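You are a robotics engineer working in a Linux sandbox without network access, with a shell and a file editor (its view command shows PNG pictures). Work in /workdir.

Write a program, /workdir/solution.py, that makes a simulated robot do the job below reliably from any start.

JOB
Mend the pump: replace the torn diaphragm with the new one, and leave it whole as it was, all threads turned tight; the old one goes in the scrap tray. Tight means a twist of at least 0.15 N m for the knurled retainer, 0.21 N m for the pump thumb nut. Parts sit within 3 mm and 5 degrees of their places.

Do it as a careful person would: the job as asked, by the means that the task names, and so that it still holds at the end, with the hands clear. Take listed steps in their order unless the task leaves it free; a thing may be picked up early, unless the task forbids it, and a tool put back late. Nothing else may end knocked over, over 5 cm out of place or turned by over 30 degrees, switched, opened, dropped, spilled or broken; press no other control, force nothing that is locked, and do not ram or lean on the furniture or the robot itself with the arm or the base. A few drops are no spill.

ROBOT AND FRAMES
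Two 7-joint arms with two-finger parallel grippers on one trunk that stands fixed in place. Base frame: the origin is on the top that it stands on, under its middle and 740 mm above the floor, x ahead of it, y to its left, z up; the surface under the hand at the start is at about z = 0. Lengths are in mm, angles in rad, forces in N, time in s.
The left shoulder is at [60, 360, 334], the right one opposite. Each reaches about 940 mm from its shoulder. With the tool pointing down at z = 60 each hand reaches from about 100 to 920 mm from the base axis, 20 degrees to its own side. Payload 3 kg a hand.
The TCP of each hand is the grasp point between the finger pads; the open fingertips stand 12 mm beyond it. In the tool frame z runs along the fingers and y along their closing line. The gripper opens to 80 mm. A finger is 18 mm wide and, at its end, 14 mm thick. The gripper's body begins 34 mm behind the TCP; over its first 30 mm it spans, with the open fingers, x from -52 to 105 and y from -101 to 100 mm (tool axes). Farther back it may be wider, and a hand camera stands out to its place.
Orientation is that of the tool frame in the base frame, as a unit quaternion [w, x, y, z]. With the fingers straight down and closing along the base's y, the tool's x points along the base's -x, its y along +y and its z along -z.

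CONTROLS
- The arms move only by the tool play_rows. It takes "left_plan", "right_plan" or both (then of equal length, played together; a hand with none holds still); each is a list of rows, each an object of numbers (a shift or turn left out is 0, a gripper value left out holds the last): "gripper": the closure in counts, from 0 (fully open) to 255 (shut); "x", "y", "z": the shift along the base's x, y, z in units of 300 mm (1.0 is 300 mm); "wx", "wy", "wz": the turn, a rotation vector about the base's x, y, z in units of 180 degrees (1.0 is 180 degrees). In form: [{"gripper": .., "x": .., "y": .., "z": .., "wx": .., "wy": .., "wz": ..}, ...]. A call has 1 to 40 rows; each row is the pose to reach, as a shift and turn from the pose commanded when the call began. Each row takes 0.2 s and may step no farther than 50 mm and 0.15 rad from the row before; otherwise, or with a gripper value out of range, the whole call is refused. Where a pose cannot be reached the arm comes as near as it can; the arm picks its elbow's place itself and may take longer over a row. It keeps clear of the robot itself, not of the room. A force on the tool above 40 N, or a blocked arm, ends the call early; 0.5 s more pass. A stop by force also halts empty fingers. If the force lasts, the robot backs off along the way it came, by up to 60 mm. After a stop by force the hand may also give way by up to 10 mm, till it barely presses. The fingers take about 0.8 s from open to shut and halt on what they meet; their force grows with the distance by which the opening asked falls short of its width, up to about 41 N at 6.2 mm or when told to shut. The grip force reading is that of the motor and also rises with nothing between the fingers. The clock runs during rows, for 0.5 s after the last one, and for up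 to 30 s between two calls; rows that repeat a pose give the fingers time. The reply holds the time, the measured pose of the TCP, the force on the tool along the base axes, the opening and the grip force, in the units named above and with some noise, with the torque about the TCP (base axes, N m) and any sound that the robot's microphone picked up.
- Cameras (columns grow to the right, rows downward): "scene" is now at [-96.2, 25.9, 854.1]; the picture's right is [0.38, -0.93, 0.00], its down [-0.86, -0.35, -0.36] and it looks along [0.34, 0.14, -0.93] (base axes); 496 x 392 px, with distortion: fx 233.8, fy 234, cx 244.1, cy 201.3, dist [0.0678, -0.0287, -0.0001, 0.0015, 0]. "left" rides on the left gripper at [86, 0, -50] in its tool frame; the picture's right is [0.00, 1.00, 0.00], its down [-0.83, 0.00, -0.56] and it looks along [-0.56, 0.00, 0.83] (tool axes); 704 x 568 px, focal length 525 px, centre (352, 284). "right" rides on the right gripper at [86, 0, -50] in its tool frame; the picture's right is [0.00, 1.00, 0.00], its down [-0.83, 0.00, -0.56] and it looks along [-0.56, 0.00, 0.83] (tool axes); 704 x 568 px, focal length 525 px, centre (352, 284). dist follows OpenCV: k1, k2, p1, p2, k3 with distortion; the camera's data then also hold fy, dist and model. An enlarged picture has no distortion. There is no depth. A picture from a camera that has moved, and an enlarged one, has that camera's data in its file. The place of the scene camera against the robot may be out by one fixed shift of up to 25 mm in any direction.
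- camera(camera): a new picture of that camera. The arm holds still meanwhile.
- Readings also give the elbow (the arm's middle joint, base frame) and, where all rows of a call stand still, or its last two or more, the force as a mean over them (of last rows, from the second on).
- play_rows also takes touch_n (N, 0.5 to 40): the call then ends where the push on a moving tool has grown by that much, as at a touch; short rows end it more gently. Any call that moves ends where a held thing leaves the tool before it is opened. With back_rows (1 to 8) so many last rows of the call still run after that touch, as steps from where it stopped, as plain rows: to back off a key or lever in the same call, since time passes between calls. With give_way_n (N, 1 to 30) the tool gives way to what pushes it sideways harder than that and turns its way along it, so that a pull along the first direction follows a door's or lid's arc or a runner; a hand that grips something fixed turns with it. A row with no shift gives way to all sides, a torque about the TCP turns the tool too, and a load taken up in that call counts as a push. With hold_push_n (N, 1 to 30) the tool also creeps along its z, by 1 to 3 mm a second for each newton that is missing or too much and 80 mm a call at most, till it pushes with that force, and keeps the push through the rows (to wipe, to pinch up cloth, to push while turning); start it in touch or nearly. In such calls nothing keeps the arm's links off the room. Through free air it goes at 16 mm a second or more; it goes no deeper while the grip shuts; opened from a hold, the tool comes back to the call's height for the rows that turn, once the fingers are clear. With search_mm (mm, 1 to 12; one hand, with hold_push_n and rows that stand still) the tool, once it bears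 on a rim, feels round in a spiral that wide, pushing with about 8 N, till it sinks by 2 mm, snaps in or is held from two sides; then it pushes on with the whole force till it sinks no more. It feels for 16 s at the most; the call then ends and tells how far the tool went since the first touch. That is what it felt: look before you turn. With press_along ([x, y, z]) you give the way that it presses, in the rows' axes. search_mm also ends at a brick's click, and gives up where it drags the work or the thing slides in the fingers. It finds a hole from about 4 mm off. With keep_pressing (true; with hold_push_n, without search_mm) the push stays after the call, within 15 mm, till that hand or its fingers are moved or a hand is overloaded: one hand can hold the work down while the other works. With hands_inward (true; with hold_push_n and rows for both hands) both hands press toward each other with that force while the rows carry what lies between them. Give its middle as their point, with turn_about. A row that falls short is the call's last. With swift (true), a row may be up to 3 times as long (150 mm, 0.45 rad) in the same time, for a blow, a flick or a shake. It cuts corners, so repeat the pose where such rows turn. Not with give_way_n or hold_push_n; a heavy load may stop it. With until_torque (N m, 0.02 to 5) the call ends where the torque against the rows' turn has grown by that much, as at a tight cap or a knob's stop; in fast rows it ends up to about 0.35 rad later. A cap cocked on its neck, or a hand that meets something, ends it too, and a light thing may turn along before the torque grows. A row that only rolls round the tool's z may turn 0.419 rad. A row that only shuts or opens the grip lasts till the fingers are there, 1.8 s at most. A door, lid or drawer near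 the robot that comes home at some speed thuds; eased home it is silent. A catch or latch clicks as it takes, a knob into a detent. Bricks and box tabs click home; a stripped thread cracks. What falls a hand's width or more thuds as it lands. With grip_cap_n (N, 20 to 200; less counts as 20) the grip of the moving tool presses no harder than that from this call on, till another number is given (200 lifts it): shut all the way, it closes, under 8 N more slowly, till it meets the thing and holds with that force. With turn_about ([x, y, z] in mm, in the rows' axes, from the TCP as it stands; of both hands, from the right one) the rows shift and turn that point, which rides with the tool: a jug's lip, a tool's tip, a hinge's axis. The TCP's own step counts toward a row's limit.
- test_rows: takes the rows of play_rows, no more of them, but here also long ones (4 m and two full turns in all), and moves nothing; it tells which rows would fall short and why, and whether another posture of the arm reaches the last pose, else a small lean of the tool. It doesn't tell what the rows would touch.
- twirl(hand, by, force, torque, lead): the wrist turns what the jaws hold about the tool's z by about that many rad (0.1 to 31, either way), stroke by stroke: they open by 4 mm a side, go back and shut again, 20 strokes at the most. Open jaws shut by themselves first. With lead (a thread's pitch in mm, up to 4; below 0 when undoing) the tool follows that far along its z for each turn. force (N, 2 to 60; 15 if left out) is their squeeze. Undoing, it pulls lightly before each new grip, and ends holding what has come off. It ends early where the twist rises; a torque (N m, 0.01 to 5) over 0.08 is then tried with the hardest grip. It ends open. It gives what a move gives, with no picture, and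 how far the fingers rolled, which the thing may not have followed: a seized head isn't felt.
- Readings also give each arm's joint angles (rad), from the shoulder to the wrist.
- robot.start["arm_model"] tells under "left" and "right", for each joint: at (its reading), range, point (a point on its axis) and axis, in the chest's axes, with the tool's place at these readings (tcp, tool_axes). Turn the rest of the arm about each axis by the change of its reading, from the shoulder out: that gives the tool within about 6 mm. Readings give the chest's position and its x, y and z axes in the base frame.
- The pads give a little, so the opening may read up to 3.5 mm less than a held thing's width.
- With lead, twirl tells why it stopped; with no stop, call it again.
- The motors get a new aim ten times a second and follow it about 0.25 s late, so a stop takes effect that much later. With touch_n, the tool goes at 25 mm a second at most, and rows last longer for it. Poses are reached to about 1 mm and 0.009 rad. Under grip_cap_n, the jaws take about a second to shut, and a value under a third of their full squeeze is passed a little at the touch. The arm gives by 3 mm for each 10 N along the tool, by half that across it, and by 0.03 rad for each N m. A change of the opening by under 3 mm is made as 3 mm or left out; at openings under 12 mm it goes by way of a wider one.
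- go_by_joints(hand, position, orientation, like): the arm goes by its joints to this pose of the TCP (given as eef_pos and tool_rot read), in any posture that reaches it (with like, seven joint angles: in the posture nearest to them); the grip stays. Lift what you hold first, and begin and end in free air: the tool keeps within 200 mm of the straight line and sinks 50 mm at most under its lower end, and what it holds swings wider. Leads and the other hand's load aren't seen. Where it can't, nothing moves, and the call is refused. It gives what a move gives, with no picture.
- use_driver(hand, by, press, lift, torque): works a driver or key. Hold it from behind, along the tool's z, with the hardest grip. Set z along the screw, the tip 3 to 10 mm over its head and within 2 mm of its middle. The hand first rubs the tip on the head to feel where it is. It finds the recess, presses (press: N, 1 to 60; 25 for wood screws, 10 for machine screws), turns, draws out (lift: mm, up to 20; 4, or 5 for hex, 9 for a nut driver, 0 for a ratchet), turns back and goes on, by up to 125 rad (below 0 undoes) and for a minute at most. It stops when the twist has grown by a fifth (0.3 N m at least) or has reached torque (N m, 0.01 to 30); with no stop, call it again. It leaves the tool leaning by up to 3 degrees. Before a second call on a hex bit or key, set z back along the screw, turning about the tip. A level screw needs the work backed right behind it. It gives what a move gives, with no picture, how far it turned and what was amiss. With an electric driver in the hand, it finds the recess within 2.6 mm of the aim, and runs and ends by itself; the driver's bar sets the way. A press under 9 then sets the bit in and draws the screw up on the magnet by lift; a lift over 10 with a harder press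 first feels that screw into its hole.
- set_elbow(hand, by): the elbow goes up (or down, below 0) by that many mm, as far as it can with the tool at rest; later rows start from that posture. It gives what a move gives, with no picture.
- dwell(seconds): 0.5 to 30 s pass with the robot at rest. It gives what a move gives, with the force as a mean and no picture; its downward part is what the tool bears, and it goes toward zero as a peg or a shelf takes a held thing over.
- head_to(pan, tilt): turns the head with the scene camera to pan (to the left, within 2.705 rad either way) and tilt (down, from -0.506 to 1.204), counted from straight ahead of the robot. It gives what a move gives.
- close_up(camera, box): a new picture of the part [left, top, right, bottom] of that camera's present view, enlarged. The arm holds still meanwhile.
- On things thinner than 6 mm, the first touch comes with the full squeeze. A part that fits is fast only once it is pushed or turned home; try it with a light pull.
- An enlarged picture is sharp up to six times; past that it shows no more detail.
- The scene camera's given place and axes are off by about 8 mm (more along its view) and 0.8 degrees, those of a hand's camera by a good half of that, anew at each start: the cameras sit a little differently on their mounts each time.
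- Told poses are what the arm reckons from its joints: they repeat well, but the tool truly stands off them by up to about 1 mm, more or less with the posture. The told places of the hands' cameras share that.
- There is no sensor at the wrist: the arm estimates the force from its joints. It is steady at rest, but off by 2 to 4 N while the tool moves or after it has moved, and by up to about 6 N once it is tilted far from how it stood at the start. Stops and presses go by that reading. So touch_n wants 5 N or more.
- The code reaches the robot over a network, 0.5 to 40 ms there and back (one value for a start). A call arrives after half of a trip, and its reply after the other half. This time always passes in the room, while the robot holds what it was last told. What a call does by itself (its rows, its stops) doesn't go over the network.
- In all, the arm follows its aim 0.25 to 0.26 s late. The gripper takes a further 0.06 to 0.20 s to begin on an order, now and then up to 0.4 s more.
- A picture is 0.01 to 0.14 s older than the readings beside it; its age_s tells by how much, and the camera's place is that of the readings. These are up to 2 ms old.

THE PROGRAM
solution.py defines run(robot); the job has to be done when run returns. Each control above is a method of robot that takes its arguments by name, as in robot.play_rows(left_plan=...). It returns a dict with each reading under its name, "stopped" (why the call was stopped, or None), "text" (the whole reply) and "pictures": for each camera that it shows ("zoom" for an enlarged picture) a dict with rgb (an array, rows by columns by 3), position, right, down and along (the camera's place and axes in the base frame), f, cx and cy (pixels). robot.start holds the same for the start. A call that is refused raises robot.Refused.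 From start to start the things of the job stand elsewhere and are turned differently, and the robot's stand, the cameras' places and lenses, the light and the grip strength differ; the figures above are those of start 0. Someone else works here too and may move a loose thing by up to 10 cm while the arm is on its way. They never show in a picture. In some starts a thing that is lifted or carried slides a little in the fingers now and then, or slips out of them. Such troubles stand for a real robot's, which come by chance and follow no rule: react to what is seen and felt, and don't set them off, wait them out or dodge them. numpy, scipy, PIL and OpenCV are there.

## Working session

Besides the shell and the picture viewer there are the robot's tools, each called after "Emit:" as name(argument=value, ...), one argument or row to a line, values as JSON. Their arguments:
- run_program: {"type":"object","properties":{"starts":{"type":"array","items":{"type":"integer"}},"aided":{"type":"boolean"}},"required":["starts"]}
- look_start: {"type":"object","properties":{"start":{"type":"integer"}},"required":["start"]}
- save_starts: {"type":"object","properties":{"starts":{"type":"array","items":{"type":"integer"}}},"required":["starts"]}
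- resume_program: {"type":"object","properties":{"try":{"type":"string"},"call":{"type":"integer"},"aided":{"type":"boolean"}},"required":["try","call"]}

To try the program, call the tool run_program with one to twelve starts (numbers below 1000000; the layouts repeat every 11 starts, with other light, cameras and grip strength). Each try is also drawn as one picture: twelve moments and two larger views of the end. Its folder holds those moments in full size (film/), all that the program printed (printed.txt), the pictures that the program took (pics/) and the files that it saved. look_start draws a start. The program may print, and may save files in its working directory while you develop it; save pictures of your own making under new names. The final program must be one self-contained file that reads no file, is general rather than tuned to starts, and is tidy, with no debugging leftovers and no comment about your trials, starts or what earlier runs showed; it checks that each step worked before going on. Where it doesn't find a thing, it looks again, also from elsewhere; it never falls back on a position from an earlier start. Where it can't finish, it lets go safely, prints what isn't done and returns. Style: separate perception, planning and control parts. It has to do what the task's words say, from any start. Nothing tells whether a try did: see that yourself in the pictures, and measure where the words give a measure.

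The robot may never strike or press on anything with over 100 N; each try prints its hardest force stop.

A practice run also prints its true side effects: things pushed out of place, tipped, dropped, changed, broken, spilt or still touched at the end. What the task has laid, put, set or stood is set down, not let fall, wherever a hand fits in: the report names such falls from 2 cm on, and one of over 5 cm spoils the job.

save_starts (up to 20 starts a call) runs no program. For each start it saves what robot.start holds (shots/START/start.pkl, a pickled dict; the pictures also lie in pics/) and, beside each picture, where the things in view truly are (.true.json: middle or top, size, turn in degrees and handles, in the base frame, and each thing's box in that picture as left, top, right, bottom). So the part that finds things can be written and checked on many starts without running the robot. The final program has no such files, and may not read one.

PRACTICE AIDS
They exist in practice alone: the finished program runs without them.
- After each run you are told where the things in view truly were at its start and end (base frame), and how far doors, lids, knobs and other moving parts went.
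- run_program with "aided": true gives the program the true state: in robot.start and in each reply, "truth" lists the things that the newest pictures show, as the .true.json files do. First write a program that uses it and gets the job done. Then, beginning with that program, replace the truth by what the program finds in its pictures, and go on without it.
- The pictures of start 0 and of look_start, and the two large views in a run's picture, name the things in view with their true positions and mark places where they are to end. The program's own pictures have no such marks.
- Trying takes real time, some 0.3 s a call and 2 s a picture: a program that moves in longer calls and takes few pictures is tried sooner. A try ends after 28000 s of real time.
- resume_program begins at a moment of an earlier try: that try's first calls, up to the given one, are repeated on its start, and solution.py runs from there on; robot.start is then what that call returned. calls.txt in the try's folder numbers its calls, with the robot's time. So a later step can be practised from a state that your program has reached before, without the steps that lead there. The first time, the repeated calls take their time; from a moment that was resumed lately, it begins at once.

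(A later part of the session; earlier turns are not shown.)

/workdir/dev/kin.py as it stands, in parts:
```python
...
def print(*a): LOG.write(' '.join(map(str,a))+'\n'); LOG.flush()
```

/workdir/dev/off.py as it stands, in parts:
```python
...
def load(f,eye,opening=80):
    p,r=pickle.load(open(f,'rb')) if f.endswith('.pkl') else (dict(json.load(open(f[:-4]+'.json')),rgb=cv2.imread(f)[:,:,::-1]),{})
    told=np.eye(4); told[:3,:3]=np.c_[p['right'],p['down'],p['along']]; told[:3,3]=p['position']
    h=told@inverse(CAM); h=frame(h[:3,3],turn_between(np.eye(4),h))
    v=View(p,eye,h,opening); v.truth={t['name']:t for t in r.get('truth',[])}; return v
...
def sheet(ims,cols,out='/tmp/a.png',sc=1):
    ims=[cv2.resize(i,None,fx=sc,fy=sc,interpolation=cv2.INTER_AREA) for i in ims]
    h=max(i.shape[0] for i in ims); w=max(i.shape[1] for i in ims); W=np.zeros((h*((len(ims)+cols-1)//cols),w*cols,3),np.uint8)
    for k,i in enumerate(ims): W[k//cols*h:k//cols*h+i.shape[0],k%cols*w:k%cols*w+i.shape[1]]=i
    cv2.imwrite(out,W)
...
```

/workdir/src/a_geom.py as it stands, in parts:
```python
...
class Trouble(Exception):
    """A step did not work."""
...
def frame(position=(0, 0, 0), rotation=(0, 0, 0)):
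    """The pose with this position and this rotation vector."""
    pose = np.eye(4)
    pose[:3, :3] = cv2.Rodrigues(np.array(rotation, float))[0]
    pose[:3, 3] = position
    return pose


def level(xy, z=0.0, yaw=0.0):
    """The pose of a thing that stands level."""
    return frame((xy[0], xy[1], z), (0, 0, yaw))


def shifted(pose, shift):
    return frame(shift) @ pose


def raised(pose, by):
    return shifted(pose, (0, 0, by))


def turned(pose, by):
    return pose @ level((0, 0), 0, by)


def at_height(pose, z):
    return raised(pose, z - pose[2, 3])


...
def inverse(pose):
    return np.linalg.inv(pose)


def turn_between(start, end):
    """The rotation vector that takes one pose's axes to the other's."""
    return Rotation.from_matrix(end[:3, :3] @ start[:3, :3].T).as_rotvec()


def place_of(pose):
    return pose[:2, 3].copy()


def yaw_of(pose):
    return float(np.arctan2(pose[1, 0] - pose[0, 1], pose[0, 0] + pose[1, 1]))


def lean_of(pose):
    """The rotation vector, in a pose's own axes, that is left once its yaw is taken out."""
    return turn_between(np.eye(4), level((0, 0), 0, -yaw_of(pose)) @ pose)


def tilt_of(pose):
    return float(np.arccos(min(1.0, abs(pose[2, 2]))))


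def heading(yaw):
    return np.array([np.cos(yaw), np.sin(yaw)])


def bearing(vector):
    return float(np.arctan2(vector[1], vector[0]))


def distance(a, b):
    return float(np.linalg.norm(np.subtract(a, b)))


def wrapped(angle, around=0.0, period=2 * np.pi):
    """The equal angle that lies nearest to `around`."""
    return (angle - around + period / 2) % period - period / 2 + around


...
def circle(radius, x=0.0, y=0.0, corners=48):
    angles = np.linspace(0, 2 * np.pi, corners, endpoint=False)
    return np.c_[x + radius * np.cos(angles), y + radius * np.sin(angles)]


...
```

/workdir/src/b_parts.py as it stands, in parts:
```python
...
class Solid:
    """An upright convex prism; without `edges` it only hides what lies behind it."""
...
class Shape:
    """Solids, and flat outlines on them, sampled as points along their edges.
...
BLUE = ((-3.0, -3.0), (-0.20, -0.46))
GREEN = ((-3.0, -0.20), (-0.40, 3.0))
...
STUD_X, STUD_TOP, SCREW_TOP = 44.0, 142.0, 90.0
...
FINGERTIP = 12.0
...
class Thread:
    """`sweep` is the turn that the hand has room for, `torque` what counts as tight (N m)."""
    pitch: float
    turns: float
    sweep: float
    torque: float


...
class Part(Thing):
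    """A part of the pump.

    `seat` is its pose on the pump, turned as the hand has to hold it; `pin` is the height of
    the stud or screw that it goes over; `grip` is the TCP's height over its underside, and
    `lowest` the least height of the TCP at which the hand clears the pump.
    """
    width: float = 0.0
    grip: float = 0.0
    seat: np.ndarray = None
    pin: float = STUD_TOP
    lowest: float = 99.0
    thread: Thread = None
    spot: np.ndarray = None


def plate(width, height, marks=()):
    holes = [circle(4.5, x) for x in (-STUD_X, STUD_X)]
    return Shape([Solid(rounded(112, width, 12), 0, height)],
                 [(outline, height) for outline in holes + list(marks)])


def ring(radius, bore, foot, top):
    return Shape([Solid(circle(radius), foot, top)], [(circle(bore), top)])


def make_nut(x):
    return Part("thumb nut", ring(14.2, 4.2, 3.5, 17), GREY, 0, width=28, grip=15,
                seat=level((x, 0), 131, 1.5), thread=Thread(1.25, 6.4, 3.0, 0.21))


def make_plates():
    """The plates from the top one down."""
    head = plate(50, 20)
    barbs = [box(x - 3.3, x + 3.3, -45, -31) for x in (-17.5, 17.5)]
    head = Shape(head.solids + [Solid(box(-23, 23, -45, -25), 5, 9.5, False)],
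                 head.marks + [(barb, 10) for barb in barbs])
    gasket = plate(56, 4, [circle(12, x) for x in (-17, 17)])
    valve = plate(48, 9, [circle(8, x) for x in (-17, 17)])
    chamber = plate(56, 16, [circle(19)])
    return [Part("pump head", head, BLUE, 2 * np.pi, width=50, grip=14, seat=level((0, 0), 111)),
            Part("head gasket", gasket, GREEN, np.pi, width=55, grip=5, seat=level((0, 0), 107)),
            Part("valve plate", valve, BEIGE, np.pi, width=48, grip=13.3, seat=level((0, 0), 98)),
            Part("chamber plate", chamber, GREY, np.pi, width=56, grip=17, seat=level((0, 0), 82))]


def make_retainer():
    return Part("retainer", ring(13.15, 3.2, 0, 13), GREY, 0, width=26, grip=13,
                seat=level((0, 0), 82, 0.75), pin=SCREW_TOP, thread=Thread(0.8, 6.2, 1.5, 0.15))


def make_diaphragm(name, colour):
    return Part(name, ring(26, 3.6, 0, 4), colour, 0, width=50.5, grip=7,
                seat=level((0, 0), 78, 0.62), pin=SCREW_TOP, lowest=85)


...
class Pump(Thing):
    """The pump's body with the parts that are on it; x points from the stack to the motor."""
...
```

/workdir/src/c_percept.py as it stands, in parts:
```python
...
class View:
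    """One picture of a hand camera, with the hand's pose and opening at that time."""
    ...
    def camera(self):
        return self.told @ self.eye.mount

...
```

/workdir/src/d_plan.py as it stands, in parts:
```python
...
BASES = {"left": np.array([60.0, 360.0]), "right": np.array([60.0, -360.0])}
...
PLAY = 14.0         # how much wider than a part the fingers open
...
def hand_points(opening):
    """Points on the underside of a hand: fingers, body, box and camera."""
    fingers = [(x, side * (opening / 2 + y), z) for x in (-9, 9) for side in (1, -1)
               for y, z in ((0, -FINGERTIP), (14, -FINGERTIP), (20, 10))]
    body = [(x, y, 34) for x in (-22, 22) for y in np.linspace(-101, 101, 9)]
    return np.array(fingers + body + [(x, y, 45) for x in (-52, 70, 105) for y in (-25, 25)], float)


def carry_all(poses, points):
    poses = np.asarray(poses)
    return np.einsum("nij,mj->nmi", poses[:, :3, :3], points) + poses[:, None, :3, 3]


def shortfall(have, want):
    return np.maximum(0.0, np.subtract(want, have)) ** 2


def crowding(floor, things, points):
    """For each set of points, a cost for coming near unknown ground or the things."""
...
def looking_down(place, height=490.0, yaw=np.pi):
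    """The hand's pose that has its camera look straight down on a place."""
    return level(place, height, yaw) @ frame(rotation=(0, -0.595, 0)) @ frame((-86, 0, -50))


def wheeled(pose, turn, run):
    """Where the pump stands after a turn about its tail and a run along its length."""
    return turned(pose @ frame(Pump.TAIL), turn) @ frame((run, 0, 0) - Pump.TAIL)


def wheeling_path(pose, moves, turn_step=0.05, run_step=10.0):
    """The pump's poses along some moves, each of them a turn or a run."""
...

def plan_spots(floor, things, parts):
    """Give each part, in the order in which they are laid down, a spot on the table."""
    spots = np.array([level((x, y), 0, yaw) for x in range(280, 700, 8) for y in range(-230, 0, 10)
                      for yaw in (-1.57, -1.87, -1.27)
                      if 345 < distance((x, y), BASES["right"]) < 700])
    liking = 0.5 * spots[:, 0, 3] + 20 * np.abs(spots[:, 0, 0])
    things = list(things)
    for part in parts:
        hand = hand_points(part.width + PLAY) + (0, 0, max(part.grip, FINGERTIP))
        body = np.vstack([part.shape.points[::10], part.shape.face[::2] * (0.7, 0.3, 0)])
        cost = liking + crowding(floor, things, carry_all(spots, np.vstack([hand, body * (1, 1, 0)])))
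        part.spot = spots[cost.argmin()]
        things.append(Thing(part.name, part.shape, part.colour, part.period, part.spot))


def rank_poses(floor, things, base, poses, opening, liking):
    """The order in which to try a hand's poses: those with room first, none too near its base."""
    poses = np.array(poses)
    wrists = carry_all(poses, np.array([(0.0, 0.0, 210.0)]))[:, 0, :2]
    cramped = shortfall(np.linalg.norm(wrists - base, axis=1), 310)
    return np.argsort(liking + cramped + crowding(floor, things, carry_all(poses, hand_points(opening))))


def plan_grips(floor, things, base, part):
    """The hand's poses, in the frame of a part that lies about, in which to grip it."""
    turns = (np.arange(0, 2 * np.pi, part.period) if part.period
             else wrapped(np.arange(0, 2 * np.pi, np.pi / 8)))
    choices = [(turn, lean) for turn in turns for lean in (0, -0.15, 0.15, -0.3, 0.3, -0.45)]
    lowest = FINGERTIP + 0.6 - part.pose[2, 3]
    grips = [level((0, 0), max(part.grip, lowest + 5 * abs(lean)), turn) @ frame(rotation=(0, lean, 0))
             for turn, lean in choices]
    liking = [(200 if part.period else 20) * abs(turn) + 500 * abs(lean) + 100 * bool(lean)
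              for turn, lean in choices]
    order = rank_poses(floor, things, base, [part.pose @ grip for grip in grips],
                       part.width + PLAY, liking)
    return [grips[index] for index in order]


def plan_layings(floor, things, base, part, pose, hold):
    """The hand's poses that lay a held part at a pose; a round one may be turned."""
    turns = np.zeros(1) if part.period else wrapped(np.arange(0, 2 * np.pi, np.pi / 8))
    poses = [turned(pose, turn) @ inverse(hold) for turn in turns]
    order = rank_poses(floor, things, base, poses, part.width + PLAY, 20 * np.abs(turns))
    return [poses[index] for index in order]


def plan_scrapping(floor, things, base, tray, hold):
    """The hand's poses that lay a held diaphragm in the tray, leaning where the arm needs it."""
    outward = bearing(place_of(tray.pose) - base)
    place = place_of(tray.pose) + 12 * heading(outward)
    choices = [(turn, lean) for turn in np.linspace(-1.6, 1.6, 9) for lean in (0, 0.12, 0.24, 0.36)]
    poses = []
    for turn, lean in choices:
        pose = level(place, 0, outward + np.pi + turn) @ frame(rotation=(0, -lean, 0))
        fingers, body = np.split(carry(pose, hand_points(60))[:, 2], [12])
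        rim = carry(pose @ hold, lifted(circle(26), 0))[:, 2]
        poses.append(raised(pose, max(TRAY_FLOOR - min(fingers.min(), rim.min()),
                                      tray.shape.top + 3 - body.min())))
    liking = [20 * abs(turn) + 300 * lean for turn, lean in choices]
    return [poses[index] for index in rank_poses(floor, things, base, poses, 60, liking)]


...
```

```bash
cd /workdir && cat > src/e_control.py <<'EOF'
# --------------------------------------------------------------------------------------------
# Control
# --------------------------------------------------------------------------------------------

class Arm:
    """An arm with its hand and camera.

    `pose` is the hand's pose as measured, `aim` as commanded; `hold` is the pose of the `held`
    part in the hand's frame.
    """
    TOOL = frame(rotation=(np.pi, 0, 0))
    SQUEEZE = 8.0
    MIDDLE_ROLL = -0.785
    STRETCHED = np.array([-0.9, -0.25, 0, 2.77, 0, 0.62, 0])
    FOLDED = np.array([-1.45, 0.2, 0.7, 2.63, 2.72, -0.38, 0.5])

    def __init__(self, robot, side):
        self.robot, self.side, self.base = robot, side, BASES[side]
        self.model, self.chest = robot.start["arm_model"][side], robot.start["chest position"]
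        self.eye = Eye()
        self.held = self.hold = None
        self.folding = 0.0
        self._read(robot.start)
        self.aim = self.pose

    def _read(self, reply):
        tool = Rotation.from_quat(np.roll(reply[f"{self.side}_tool_rot"], -1))
        self.pose = frame(reply[f"{self.side}_eef_pos"], tool.as_rotvec()) @ self.TOOL
        self.opening = reply[f"{self.side}_opening"]
        self.twist = reply[f"{self.side}_torque"][2]
        self.roll = reply[f"{self.side}_joint angles"][6]

    def _order(self, control, **arguments):
        """Call a control that moves the arm; gives why it ended early, or None."""
        try:
            reply = control(**arguments)
        except self.robot.Refused as refusal:
            raise Trouble(f"the robot refused: {refusal}") from refusal
        self._read(reply)
        return reply["stopped"] or ("out of reach" if "out of reach" in reply["text"] else None)

    def _rows(self, steps):
        rows, row = [], {}
        for step in steps:
            if np.isscalar(step):
                row = dict(row, gripper=float(np.clip(255 * (1 - step / 80), 0, 255)))
            else:
                shift, turn = step[:3, 3] - self.aim[:3, 3], turn_between(self.aim, step)
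                row = dict(zip(("x", "y", "z", "wx", "wy", "wz"),
                               np.r_[shift / 300, turn / np.pi].tolist()))
            rows.append(row)
        return {f"{self.side}_plan": rows}

    def _check_hold(self):
        if self.held and self.opening < self.held.width - self.SQUEEZE / 2:
            part, self.held = self.held, None
            part.pose = level(place_of(self.pose), 0, yaw_of(self.pose @ self.hold))
            raise Trouble(f"the {part.name} slipped out of the fingers")

    def look(self):
        picture = self.robot.camera(camera=self.side)["pictures"][self.side]
        return View(picture, self.eye, self.pose, self.opening)

    def play(self, steps, **options):
        """Play steps, each a pose or an opening; tells whether a stop asked for ended them."""
        end = ([self.aim] + [step for step in steps if not np.isscalar(step)])[-1]
        stop = self._order(self.robot.play_rows, **self._rows(steps), **options)
        if stop:
            end = at_height(end, self.pose[2, 3]) if "row's line" in stop else self.pose
        self.aim = end
        self._check_hold()
        if stop and "asked" not in stop:
            raise Trouble(f"the {self.side} arm did not get there: {stop}")
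        return bool(stop)

    def path_through(self, poses, step=45.0, turn_step=0.14):
        """Small steps from the aim on through some poses, turning the way that the wrist can."""
        sign = 1 if self.side == "right" else -1
        path, start, spare = [], self.aim, sign * (self.roll - self.MIDDLE_ROLL)
        for end in poses:
            spare += wrapped(bearing(place_of(end) - self.base) - bearing(place_of(start) - self.base))
            turn = wrapped(yaw_of(end) - yaw_of(start), spare)
            spare -= turn
            shift, lean = end[:3, 3] - start[:3, 3], lean_of(start)
            tip = lean_of(end) - lean
            count = int(np.ceil(max(np.linalg.norm(shift) / step, 1e-6,
                                    (abs(turn) + np.linalg.norm(tip)) / turn_step)))
            path += [frame(start[:3, 3] + k * shift, (0, 0, yaw_of(start) + k * turn))
                     @ frame(rotation=lean + k * tip) for k in np.arange(1, count + 1) / count]
            start = end
        return path

    def reaches(self, poses):
        rows = self._rows(self.path_through(poses, 120.0, 0.6))
        try:
            return "every row is in reach" in self.robot.test_rows(**rows)["text"]
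        except self.robot.Refused:
            return False

    def move(self, poses, step=45.0):
        path = self.path_through(poses, step) + [poses[-1]]
        for first in range(0, len(path), 21):
            self.play(path[first:first + 21])

    def settle(self):
        """In free air, take a share of what is between aim and pose for an error of the aim."""
        self.aim = shifted(self.aim, 0.25 * (self.pose[:3, 3] - self.aim[:3, 3]))

    def _yields(self, by):
        """Push down or pull up lightly; tells whether the hand went along."""
        start = self.pose[2, 3]
        self.play([at_height(self.aim, start + by)])
        return (self.pose[2, 3] - start) / by > 0.5

    def pulls_free(self):
        return self._yields(3.0)

    def lower(self, height, touch=7.0):
        """Go down gently, to a height at the most; tells whether something bears the hand."""
        while self.aim[2, 3] > height + 0.01:
            path = self.path_through([at_height(self.aim, height)], 2.0)
            if self.play(path[:40], touch_n=touch) and not self._yields(-2.0):
                return True
        return self.pose[2, 3] - self.aim[2, 3] > 1.5

    def rub(self, radius):
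        """Move in a small circle, so that a part that bears on a pin's tip finds its way on."""
        centre = self.aim
        self.play([shifted(centre, (x, y, 0)) for x, y in circle(radius, corners=8)]
                  + [shifted(centre, (radius, 0, 0)), centre])

    def descend(self, grip):
        """Bring the open fingers down round a thing."""
        self.move([at_height(grip, max(self.aim[2, 3], grip[2, 3] + 30)), raised(grip, 30)])
        if self.lower(grip[2, 3], touch=9.0) and self.pose[2, 3] > grip[2, 3] + 1.5:
            raise Trouble("the fingers met something on their way down")

    def expect_width(self, width):
        if abs(self.opening - width) > 2.5:
            raise Trouble(f"the fingers shut to {self.opening:.0f} mm, not {width:.0f} mm")

    def grasp(self, width):
        self.play([width - self.SQUEEZE])
        self.expect_width(width)

    def take(self, part):
        """Note that the fingers hold a part; they have drawn it to the middle between them."""
        hold = inverse(self.pose) @ part.pose
        hold[1, 3] = 0.0
        lean = lean_of(inverse(hold))[1] if tilt_of(hold) > 0.04 else 0.0
        self.held, self.hold = part, frame(hold[:3, 3], (0, -lean, 0))

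    def release(self, opening):
        self.held = None
        self.play([at_height(self.aim, self.pose[2, 3]), opening])

    def lower_elbow(self, by):
        self._order(self.robot.set_elbow, hand=self.side, by=-by)

    def pose_at(self, joints):
        """The hand's pose at some joint angles."""
        model, pose = self.model, frame(self.chest)
        for point, axis, angle in zip(model["point"], model["axis"], joints - model["at"]):
            pose = pose @ frame(point, np.multiply(axis, angle)) @ frame(np.negative(point))
        axes = Rotation.from_matrix(np.transpose(model["tool_axes"]))
        return pose @ frame(model["tcp"], axes.as_rotvec()) @ self.TOOL

    def fold(self, shares):
        """Go by shares of the way to a posture with the wrist turned over, for things close by."""
        for self.folding in shares:
            joints = self.STRETCHED + self.folding * (self.FOLDED - self.STRETCHED)
            tool = self.pose_at(joints) @ self.TOOL
            turn = np.roll(Rotation.from_matrix(tool[:3, :3]).as_quat(), 1)
            stop = self._order(self.robot.go_by_joints, hand=self.side, like=joints.tolist(),
                               position=tool[:3, 3].tolist(), orientation=turn.tolist())
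            self.aim = self.pose
            self._check_hold()
            if stop:
                raise Trouble(f"the {self.side} arm did not change its posture: {stop}")


class Spanner:
    """Turns a part on its thread, stroke by stroke, with the hand of an arm."""

    def __init__(self, arm, part, seat):
        self.arm, self.part, self.thread, self.seat = arm, part, part.thread, seat

    def _grip(self, turn):
        """The hand's pose on the part as it now stands, turned from where doing up begins."""
        rise = self.thread.pitch * np.clip(self.thread.length - self.thread.turns, 0, self.thread.length)
        height = max(self.part.lowest, self.seat[2, 3] + rise + self.part.grip)
        return at_height(turned(self.seat, turn), height)

    def _roll(self, start, by, lead=True, step=0.38):
        count = int(np.ceil(abs(by) / step + 1e-6))
        rise = lead * self.thread.pitch / (2 * np.pi)
        return [raised(turned(start, turn), rise * turn) for turn in by * np.arange(1, count + 1) / count]

    def _reach_round(self, grip):
        """Steps that let go of the part and bring the open fingers to another grip."""
        arm = self.arm
        turn = wrapped(yaw_of(grip) - yaw_of(arm.aim))
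        start = turned(grip, -turn)
        return ([at_height(arm.aim, arm.pose[2, 3]), self.part.width + 10, start]
                + self._roll(start, turn, lead=False) + [grip])

    def undo(self):
        """Unscrew the part; the hand ends holding it, just off the thread."""
        arm, thread, width = self.arm, self.thread, self.part.width
        while thread.turns > -4:
            grip = self._grip(-thread.sweep)
            arm.play(self._reach_round(grip) + [width - arm.SQUEEZE] + self._roll(grip, thread.sweep))
            arm.expect_width(width)
            thread.turns -= thread.sweep / (2 * np.pi)
            if thread.turns < 1.2 and arm.pulls_free():
                thread.turns = 0.0
                return
        thread.turns = 0.0
        raise Trouble(f"the {self.part.name} does not come off")

    def start(self, entry):
        """Set the held part on the tip of its thread and turn it; tells whether it has taken."""
        arm, thread = self.arm, self.thread
        arm.move([raised(entry, 12)])
        deepest = entry[2, 3] - 7
        if not arm.lower(deepest):
            raise Trouble(f"the {self.part.name} did not meet its thread")
        arm.rub(1.3)
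        arm.lower(deepest)
        arm.play(self._roll(arm.aim, -thread.sweep))
        if arm.pulls_free():
            arm.move([raised(arm.aim, 9)])
            return False
        thread.turns = thread.sweep / (2 * np.pi)
        return True

    def do_up(self):
        """Screw the part down and tighten it."""
        arm, thread = self.arm, self.thread
        while thread.turns < thread.length + 4:
            grip = self._grip(0)
            arm.play(self._reach_round(grip) + [self.part.width - arm.SQUEEZE])
            arm.expect_width(self.part.width)
            step = 0.38 if thread.turns < thread.length - 1.3 else 0.15
            resists = arm.play(self._roll(grip, -thread.sweep, step=step), until_torque=0.3)
            thread.turns += wrapped(yaw_of(grip) - yaw_of(arm.pose), thread.sweep / 2) / (2 * np.pi)
            if (resists or thread.turns > thread.length + 1.5) and self.tighten():
                if thread.turns < thread.length - 1.5:
                    raise Trouble(f"the {self.part.name} jams on its thread")
                thread.turns = thread.length
                return
        thread.turns = thread.length
        raise Trouble(f"the {self.part.name} does not get tight")

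    def tighten(self):
        """Twist the part in small steps; tells whether it stood more than the twist asked.

        The twist is read as what falls away when the fingers open.
        """
        arm, needed = self.arm, self.thread.torque
        arm.play(self._reach_round(self._grip(-self.thread.sweep / 2)))
        for _ in range(3):
            rest = arm.twist
            arm.play([0.0])
            arm.expect_width(self.part.width)
            for _ in range(10):
                arm.play([turned(arm.aim, -0.015)])
                if arm.twist - rest > needed + 0.15:
                    break
            loaded = arm.twist
            arm.play([self.part.width + 10])
            if loaded - arm.twist >= needed + 0.08:
                return True
        return False


def wheel_pump(arm, pump, moves):
    """Lift the pump's end by the motor, which is between the fingers, and move it like a barrow."""
    arm.grasp(Pump.MOTOR_WIDTH)
    path = wheeling_path(pump.pose, moves)
    hands = [raised(pose @ Pump.MOTOR_GRIP, 12) for pose in path]
    try:
        arm.move(hands[:1], 4.0)
        arm.move(hands[1:])
        arm.expect_width(Pump.MOTOR_WIDTH)
    finally:
        arm.move([at_height(arm.aim, Pump.MOTOR_GRIP[2, 3])], 4.0)
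        arm.release(80)
        pump.pose = at_height(arm.aim @ inverse(Pump.MOTOR_GRIP), 0)


EOF
python3 - <<'EOF'
import re
p='/workdir/src/b_parts.py'; s=open(p).read()
s=s.replace('''    """`sweep` is the turn that the hand has room for, `torque` what counts as tight (N m)."""
    pitch: float
    turns: float
    sweep: float
    torque: float
''','''    """Of its `length` in turns, the part is screwed on by `turns`.

    `sweep` is the turn that the hand has room for, `torque` what counts as tight (N m).
    """
    pitch: float
    length: float
    turns: float
    sweep: float
    torque: float
''')
s=s.replace('Thread(1.25, 6.4, 3.0, 0.21)','Thread(1.25, 6.4, 6.4, 3.0, 0.21)').replace('Thread(0.8, 6.2, 1.5, 0.15)','Thread(0.8, 6.6, 6.6, 1.5, 0.15)')
s=s.replace('''    `lowest` the least height of the TCP at which the hand clears the pump.
''','''    `lowest` the least height of the TCP at which the hand clears the pump.  A thin part is
    laid on another one, its `stand`, so that the fingers get well round it.
''').replace('    spot: np.ndarray = None\n','    stand: Thing = None\n')
s=s.replace('''    head = plate(50, 20)
    barbs = [box(x - 3.3, x + 3.3, -45, -31) for x in (-17.5, 17.5)]
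    head = Shape(head.solids + [Solid(box(-23, 23, -45, -25), 5, 9.5, False)],
                 head.marks + [(barb, 10) for barb in barbs])
    gasket = plate(56, 4, [circle(12, x) for x in (-17, 17)])
    valve = plate(48, 9, [circle(8, x) for x in (-17, 17)])
    chamber = plate(56, 16, [circle(19)])
    return [Part("pump head", head, BLUE, 2 * np.pi, width=50, grip=14, seat=level((0, 0), 111)),
            Part("head gasket", gasket, GREEN, np.pi, width=55, grip=5, seat=level((0, 0), 107)),
''','''    block = plate(50, 20)
    barbs = [(box(x - 3.3, x + 3.3, -45, -31), 10) for x in (-17.5, 17.5)]
    block = Shape(block.solids + [Solid(box(-23, 23, -45, -25), 5, 9.5, False)], block.marks + barbs)
    gasket = plate(56, 4, [circle(12, x) for x in (-17, 17)])
    valve = plate(48, 9, [circle(8, x) for x in (-17, 17)])
    chamber = plate(56, 16, [circle(19)])
    head = Part("pump head", block, BLUE, 2 * np.pi, width=50, grip=14, seat=level((0, 0), 111))
    return [head,
            Part("head gasket", gasket, GREEN, np.pi, width=55, grip=5, seat=level((0, 0), 107),
                 stand=head),
''')
s=s.replace('''def make_diaphragm(name, colour):
    return Part(name, ring(26, 3.6, 0, 4), colour, 0, width=50.5, grip=7,
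                seat=level((0, 0), 78, 0.62), pin=SCREW_TOP, lowest=85)''','''def make_diaphragm(name, colour, stand):
    return Part(name, ring(26, 3.6, 0, 4), colour, 0, width=50.5, grip=7,
                seat=level((0, 0), 78, 0.62), pin=SCREW_TOP, lowest=85, stand=stand)''')
open(p,'w').write(s)

p='/workdir/src/d_plan.py'; s=open(p).read()
a=s.index('def plan_spots'); b=s.index('def rank_poses')
s=s[:a]+'''def plan_spot(floor, things, part, shape):
    """A pose on the table with room for a shape, and for the hand that lays the part there."""
    spots = np.array([level((x, y), 0, yaw) for x in range(280, 700, 8) for y in range(-230, 0, 10)
                      for yaw in (-1.57, -1.87, -1.27)
                      if 345 < distance((x, y), BASES["right"]) < 700])
    hand = hand_points(part.width + PLAY) + (0, 0, max(part.grip, FINGERTIP))
    body = np.vstack([shape.points[::10], shape.face[::2] * (0.7, 0.3, 0)]) * (1, 1, 0)
    cost = crowding(floor, things, carry_all(spots, np.vstack([hand, body])))
    return spots[np.argmin(cost + 0.5 * spots[:, 0, 3] + 20 * np.abs(spots[:, 0, 0]))]


'''+s[b:]
s=s.replace('''    """The hand's poses, in the frame of a part that lies about, in which to grip it."""
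    turns = (np.arange(0, 2 * np.pi, part.period) if part.period
             else wrapped(np.arange(0, 2 * np.pi, np.pi / 8)))
    choices = [(turn, lean) for turn in turns for lean in (0, -0.15, 0.15, -0.3, 0.3, -0.45)]
    lowest = FINGERTIP + 0.6 - part.pose[2, 3]
    grips = [level((0, 0), max(part.grip, lowest + 5 * abs(lean)), turn) @ frame(rotation=(0, lean, 0))
             for turn, lean in choices]
    liking = [(200 if part.period else 20) * abs(turn) + 500 * abs(lean) + 100 * bool(lean)
              for turn, lean in choices]
    order = rank_poses(floor, things, base, [part.pose @ grip for grip in grips],
                       part.width + PLAY, liking)
    return [grips[index] for index in order]
''','''    """The hand's poses in which to grip a part that lies about."""
    choices = [(turn, lean) for turn in free_turns(part) for lean in (0, -0.15, 0.15, -0.3, 0.3, -0.45)]
    lowest = FINGERTIP + 0.6 - part.pose[2, 3]
    poses = [part.pose @ level((0, 0), max(part.grip, lowest + 5 * abs(lean)), turn)
             @ frame(rotation=(0, lean, 0)) for turn, lean in choices]
    liking = [20 * abs(turn) + 500 * abs(lean) + 100 * bool(lean) for turn, lean in choices]
    return rank_poses(floor, things, base, poses, part.width + PLAY, liking)
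''')
s=s.replace('''    turns = np.zeros(1) if part.period else wrapped(np.arange(0, 2 * np.pi, np.pi / 8))
    poses = [turned(pose, turn) @ inverse(hold) for turn in turns]
    order = rank_poses(floor, things, base, poses, part.width + PLAY, 20 * np.abs(turns))
    return [poses[index] for index in order]
''','''    poses = [turned(pose, turn) @ inverse(hold) for turn in free_turns(part)]
    return rank_poses(floor, things, base, poses, part.width + PLAY, 20 * np.abs(free_turns(part)))
''')
s=s.replace('''    return [poses[index] for index in rank_poses(floor, things, base, poses, 60, liking)]''','''    return rank_poses(floor, things, base, poses, 60, liking)''')
s=s.replace('''    """The order in which to try a hand's poses: those with room first, none too near its base."""
    poses = np.array(poses)
    wrists = carry_all(poses, np.array([(0.0, 0.0, 210.0)]))[:, 0, :2]
    cramped = shortfall(np.linalg.norm(wrists - base, axis=1), 310)
    return np.argsort(liking + cramped + crowding(floor, things, carry_all(poses, hand_points(opening))))
''','''    """A hand's poses in the order to try them: first those with room, not too near its base."""
    wrists = carry_all(poses, np.array([(0.0, 0.0, 210.0)]))[:, 0, :2]
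    cramped = shortfall(np.linalg.norm(wrists - base, axis=1), 310)
    crowded = crowding(floor, things, carry_all(poses, hand_points(opening)))
    return [poses[index] for index in np.argsort(liking + cramped + crowded)]


def free_turns(part):
    return np.zeros(1) if part.period else wrapped(np.arange(0, 2 * np.pi, np.pi / 8))
''')
s=s.replace('''def wheeled(pose''','''def plan_lookouts(place):
    """Poses from which to look for a thing: over a place, then round about it."""
    return [looking_down(place + offset, height, yaw)
            for offset, height in (((0, 0), 400), ((90, -60), 430), ((90, 90), 430), ((-40, -90), 430))
            for yaw in (np.pi, -1.8)]


def beside_base(base, azimuth, radius, z, lean=0.0):
    """A hand's pose by its bearing and distance from a base, with the camera on the far side."""
    return level(base + radius * heading(azimuth), z, azimuth) @ frame(rotation=(0, lean, 0))


def plan_close_grip(base, part):
    """For a part close by a base: poses from which to see it, and the one in which to grip it."""
    azimuth, radius = bearing(place_of(part.pose) - base), distance(place_of(part.pose), base)
    lean, z = np.clip((230 - radius) / 400, 0, 0.2), part.pose[2, 3]
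    outlook = beside_base(base, azimuth, radius + 55, 75, lean / 2)
    views = [turned(outlook, 0.4), turned(outlook, -0.4),
             beside_base(base, azimuth, radius + 15, 52, lean)]
    return views, beside_base(base, azimuth, radius, max(z + 5, FINGERTIP + 0.6 + 5 * lean), lean)


def wheeled(pose''')
open(p,'w').write(s)
EOF
```

```text
(no output)
```

```bash
cd /workdir && python3 - <<'EOF'
exec(open('dev/off.py').read())
ims=[cv2.imread('runs/022_start14/%s.png'%n) for n in ('board','l0','l3','lup')]
sheet(ims,2,sc=0.8)
p,r=pickle.load(open('runs/022_start14/board.pkl','rb'))
for t in r['truth']: print({k:t[k] for k in t if k not in('box',)})
EOF
```

```text
{'name': 'pump body', 'centre': [226.0, 144.0, 71.0], 'size': [220.0, 110.0, 142.0], 'yaw': -47.0, 'tilt': 0, 'foot_top_z': [0.0, 142.0]}
{'name': 'new diaphragm', 'centre': [234.0, 503.0, 22.0], 'size': [52.0, 52.0, 4.0], 'yaw': -76.0, 'tilt': 0, 'foot_top_z': [20.0, 24.0]}
{'name': 'chamber plate', 'centre': [195.0, 177.0, 90.0], 'size': [112.0, 56.0, 16.0], 'yaw': -47.0, 'tilt': 0, 'foot_top_z': [82.0, 98.0]}
{'name': 'valve plate', 'centre': [195.0, 177.0, 102.0], 'size': [112.0, 48.0, 9.0], 'yaw': -47.0, 'tilt': 0, 'foot_top_z': [98.0, 107.0]}
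{'name': 'head gasket', 'centre': [195.0, 177.0, 109.0], 'size': [112.0, 56.0, 4.0], 'yaw': -47.0, 'tilt': 0, 'foot_top_z': [107.0, 111.0]}
{'name': 'pump head', 'centre': [188.0, 170.0, 121.0], 'size': [112.0, 70.0, 20.0], 'yaw': -47.0, 'tilt': 0, 'foot_top_z': [111.0, 131.0]}
{'name': 'pump thumb nut', 'centre': [165.0, 209.0, 139.0], 'size': [29.0, 29.0, 17.0], 'yaw': -47.0, 'tilt': 0, 'foot_top_z': [131.0, 148.0]}
{'name': 'pump thumb nut', 'centre': [225.0, 145.0, 139.0], 'size': [29.0, 29.0, 17.0], 'yaw': -47.0, 'tilt': 0, 'foot_top_z': [131.0, 148.0]}
{'name': 'pump scrap', 'top': [129.0, -132.0, 4.0], 'size': [124.0, 124.0], 'yaw': -97.0}
{'name': 'teal t-shirt', 'centre': [353.0, -387.0, 36.0], 'corners': [[253.0, -458.0, 8.0], [302.0, -489.0, 8.0], [471.0, -340.0, 12.0], [388.0, -288.0, 6.0]], 'top_z': 115.0, 'own_corners': [[357.0, -466.0, 5.0], [349.0, -394.0, 5.0], [451.0, -338.0, 5.0], [276.0, -442.0, 5.0]], 'lies_open': 0.2, 'neck': [376.0, -303.0, 9.0]}
{'name': 'soft goods tote', 'centre': [362.0, -390.0, 45.0], 'size': [215.0, 300.0, 90.0], 'yaw': -90.0, 'tilt': 0, 'foot_top_z': [0.0, 90.0]}
{'name': 'red hose plug', 'centre': [316.0, 692.0, 15.0], 'size': [13.0, 13.0, 42.0], 'yaw': 0.0, 'tilt': 90, 'foot_top_z': [8.0, 21.0]}
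{'name': 'yellow hose plug', 'centre': [282.0, 692.0, 15.0], 'size': [13.0, 13.0, 42.0], 'yaw': -178.0, 'tilt': 90, 'foot_top_z': [8.0, 21.0]}
{'name': 'yellow hose plug', 'centre': [244.0, 692.0, 15.0], 'size': [13.0, 13.0, 42.0], 'yaw': -179.0, 'tilt': 90, 'foot_top_z': [8.0, 21.0]}
{'name': 'sensor hose board', 'centre': [362.0, 766.0, 4.0], 'size': [215.0, 310.0, 8.0], 'yaw': -90.0, 'tilt': 0, 'foot_top_z': [0.0, 8.0]}
{'name': 'spares board', 'centre': [190.0, 534.0, 14.0], 'size': [160.0, 150.0, 27.0], 'yaw': -76.0, 'tilt': 0, 'foot_top_z': [0.0, 27.0]}
```

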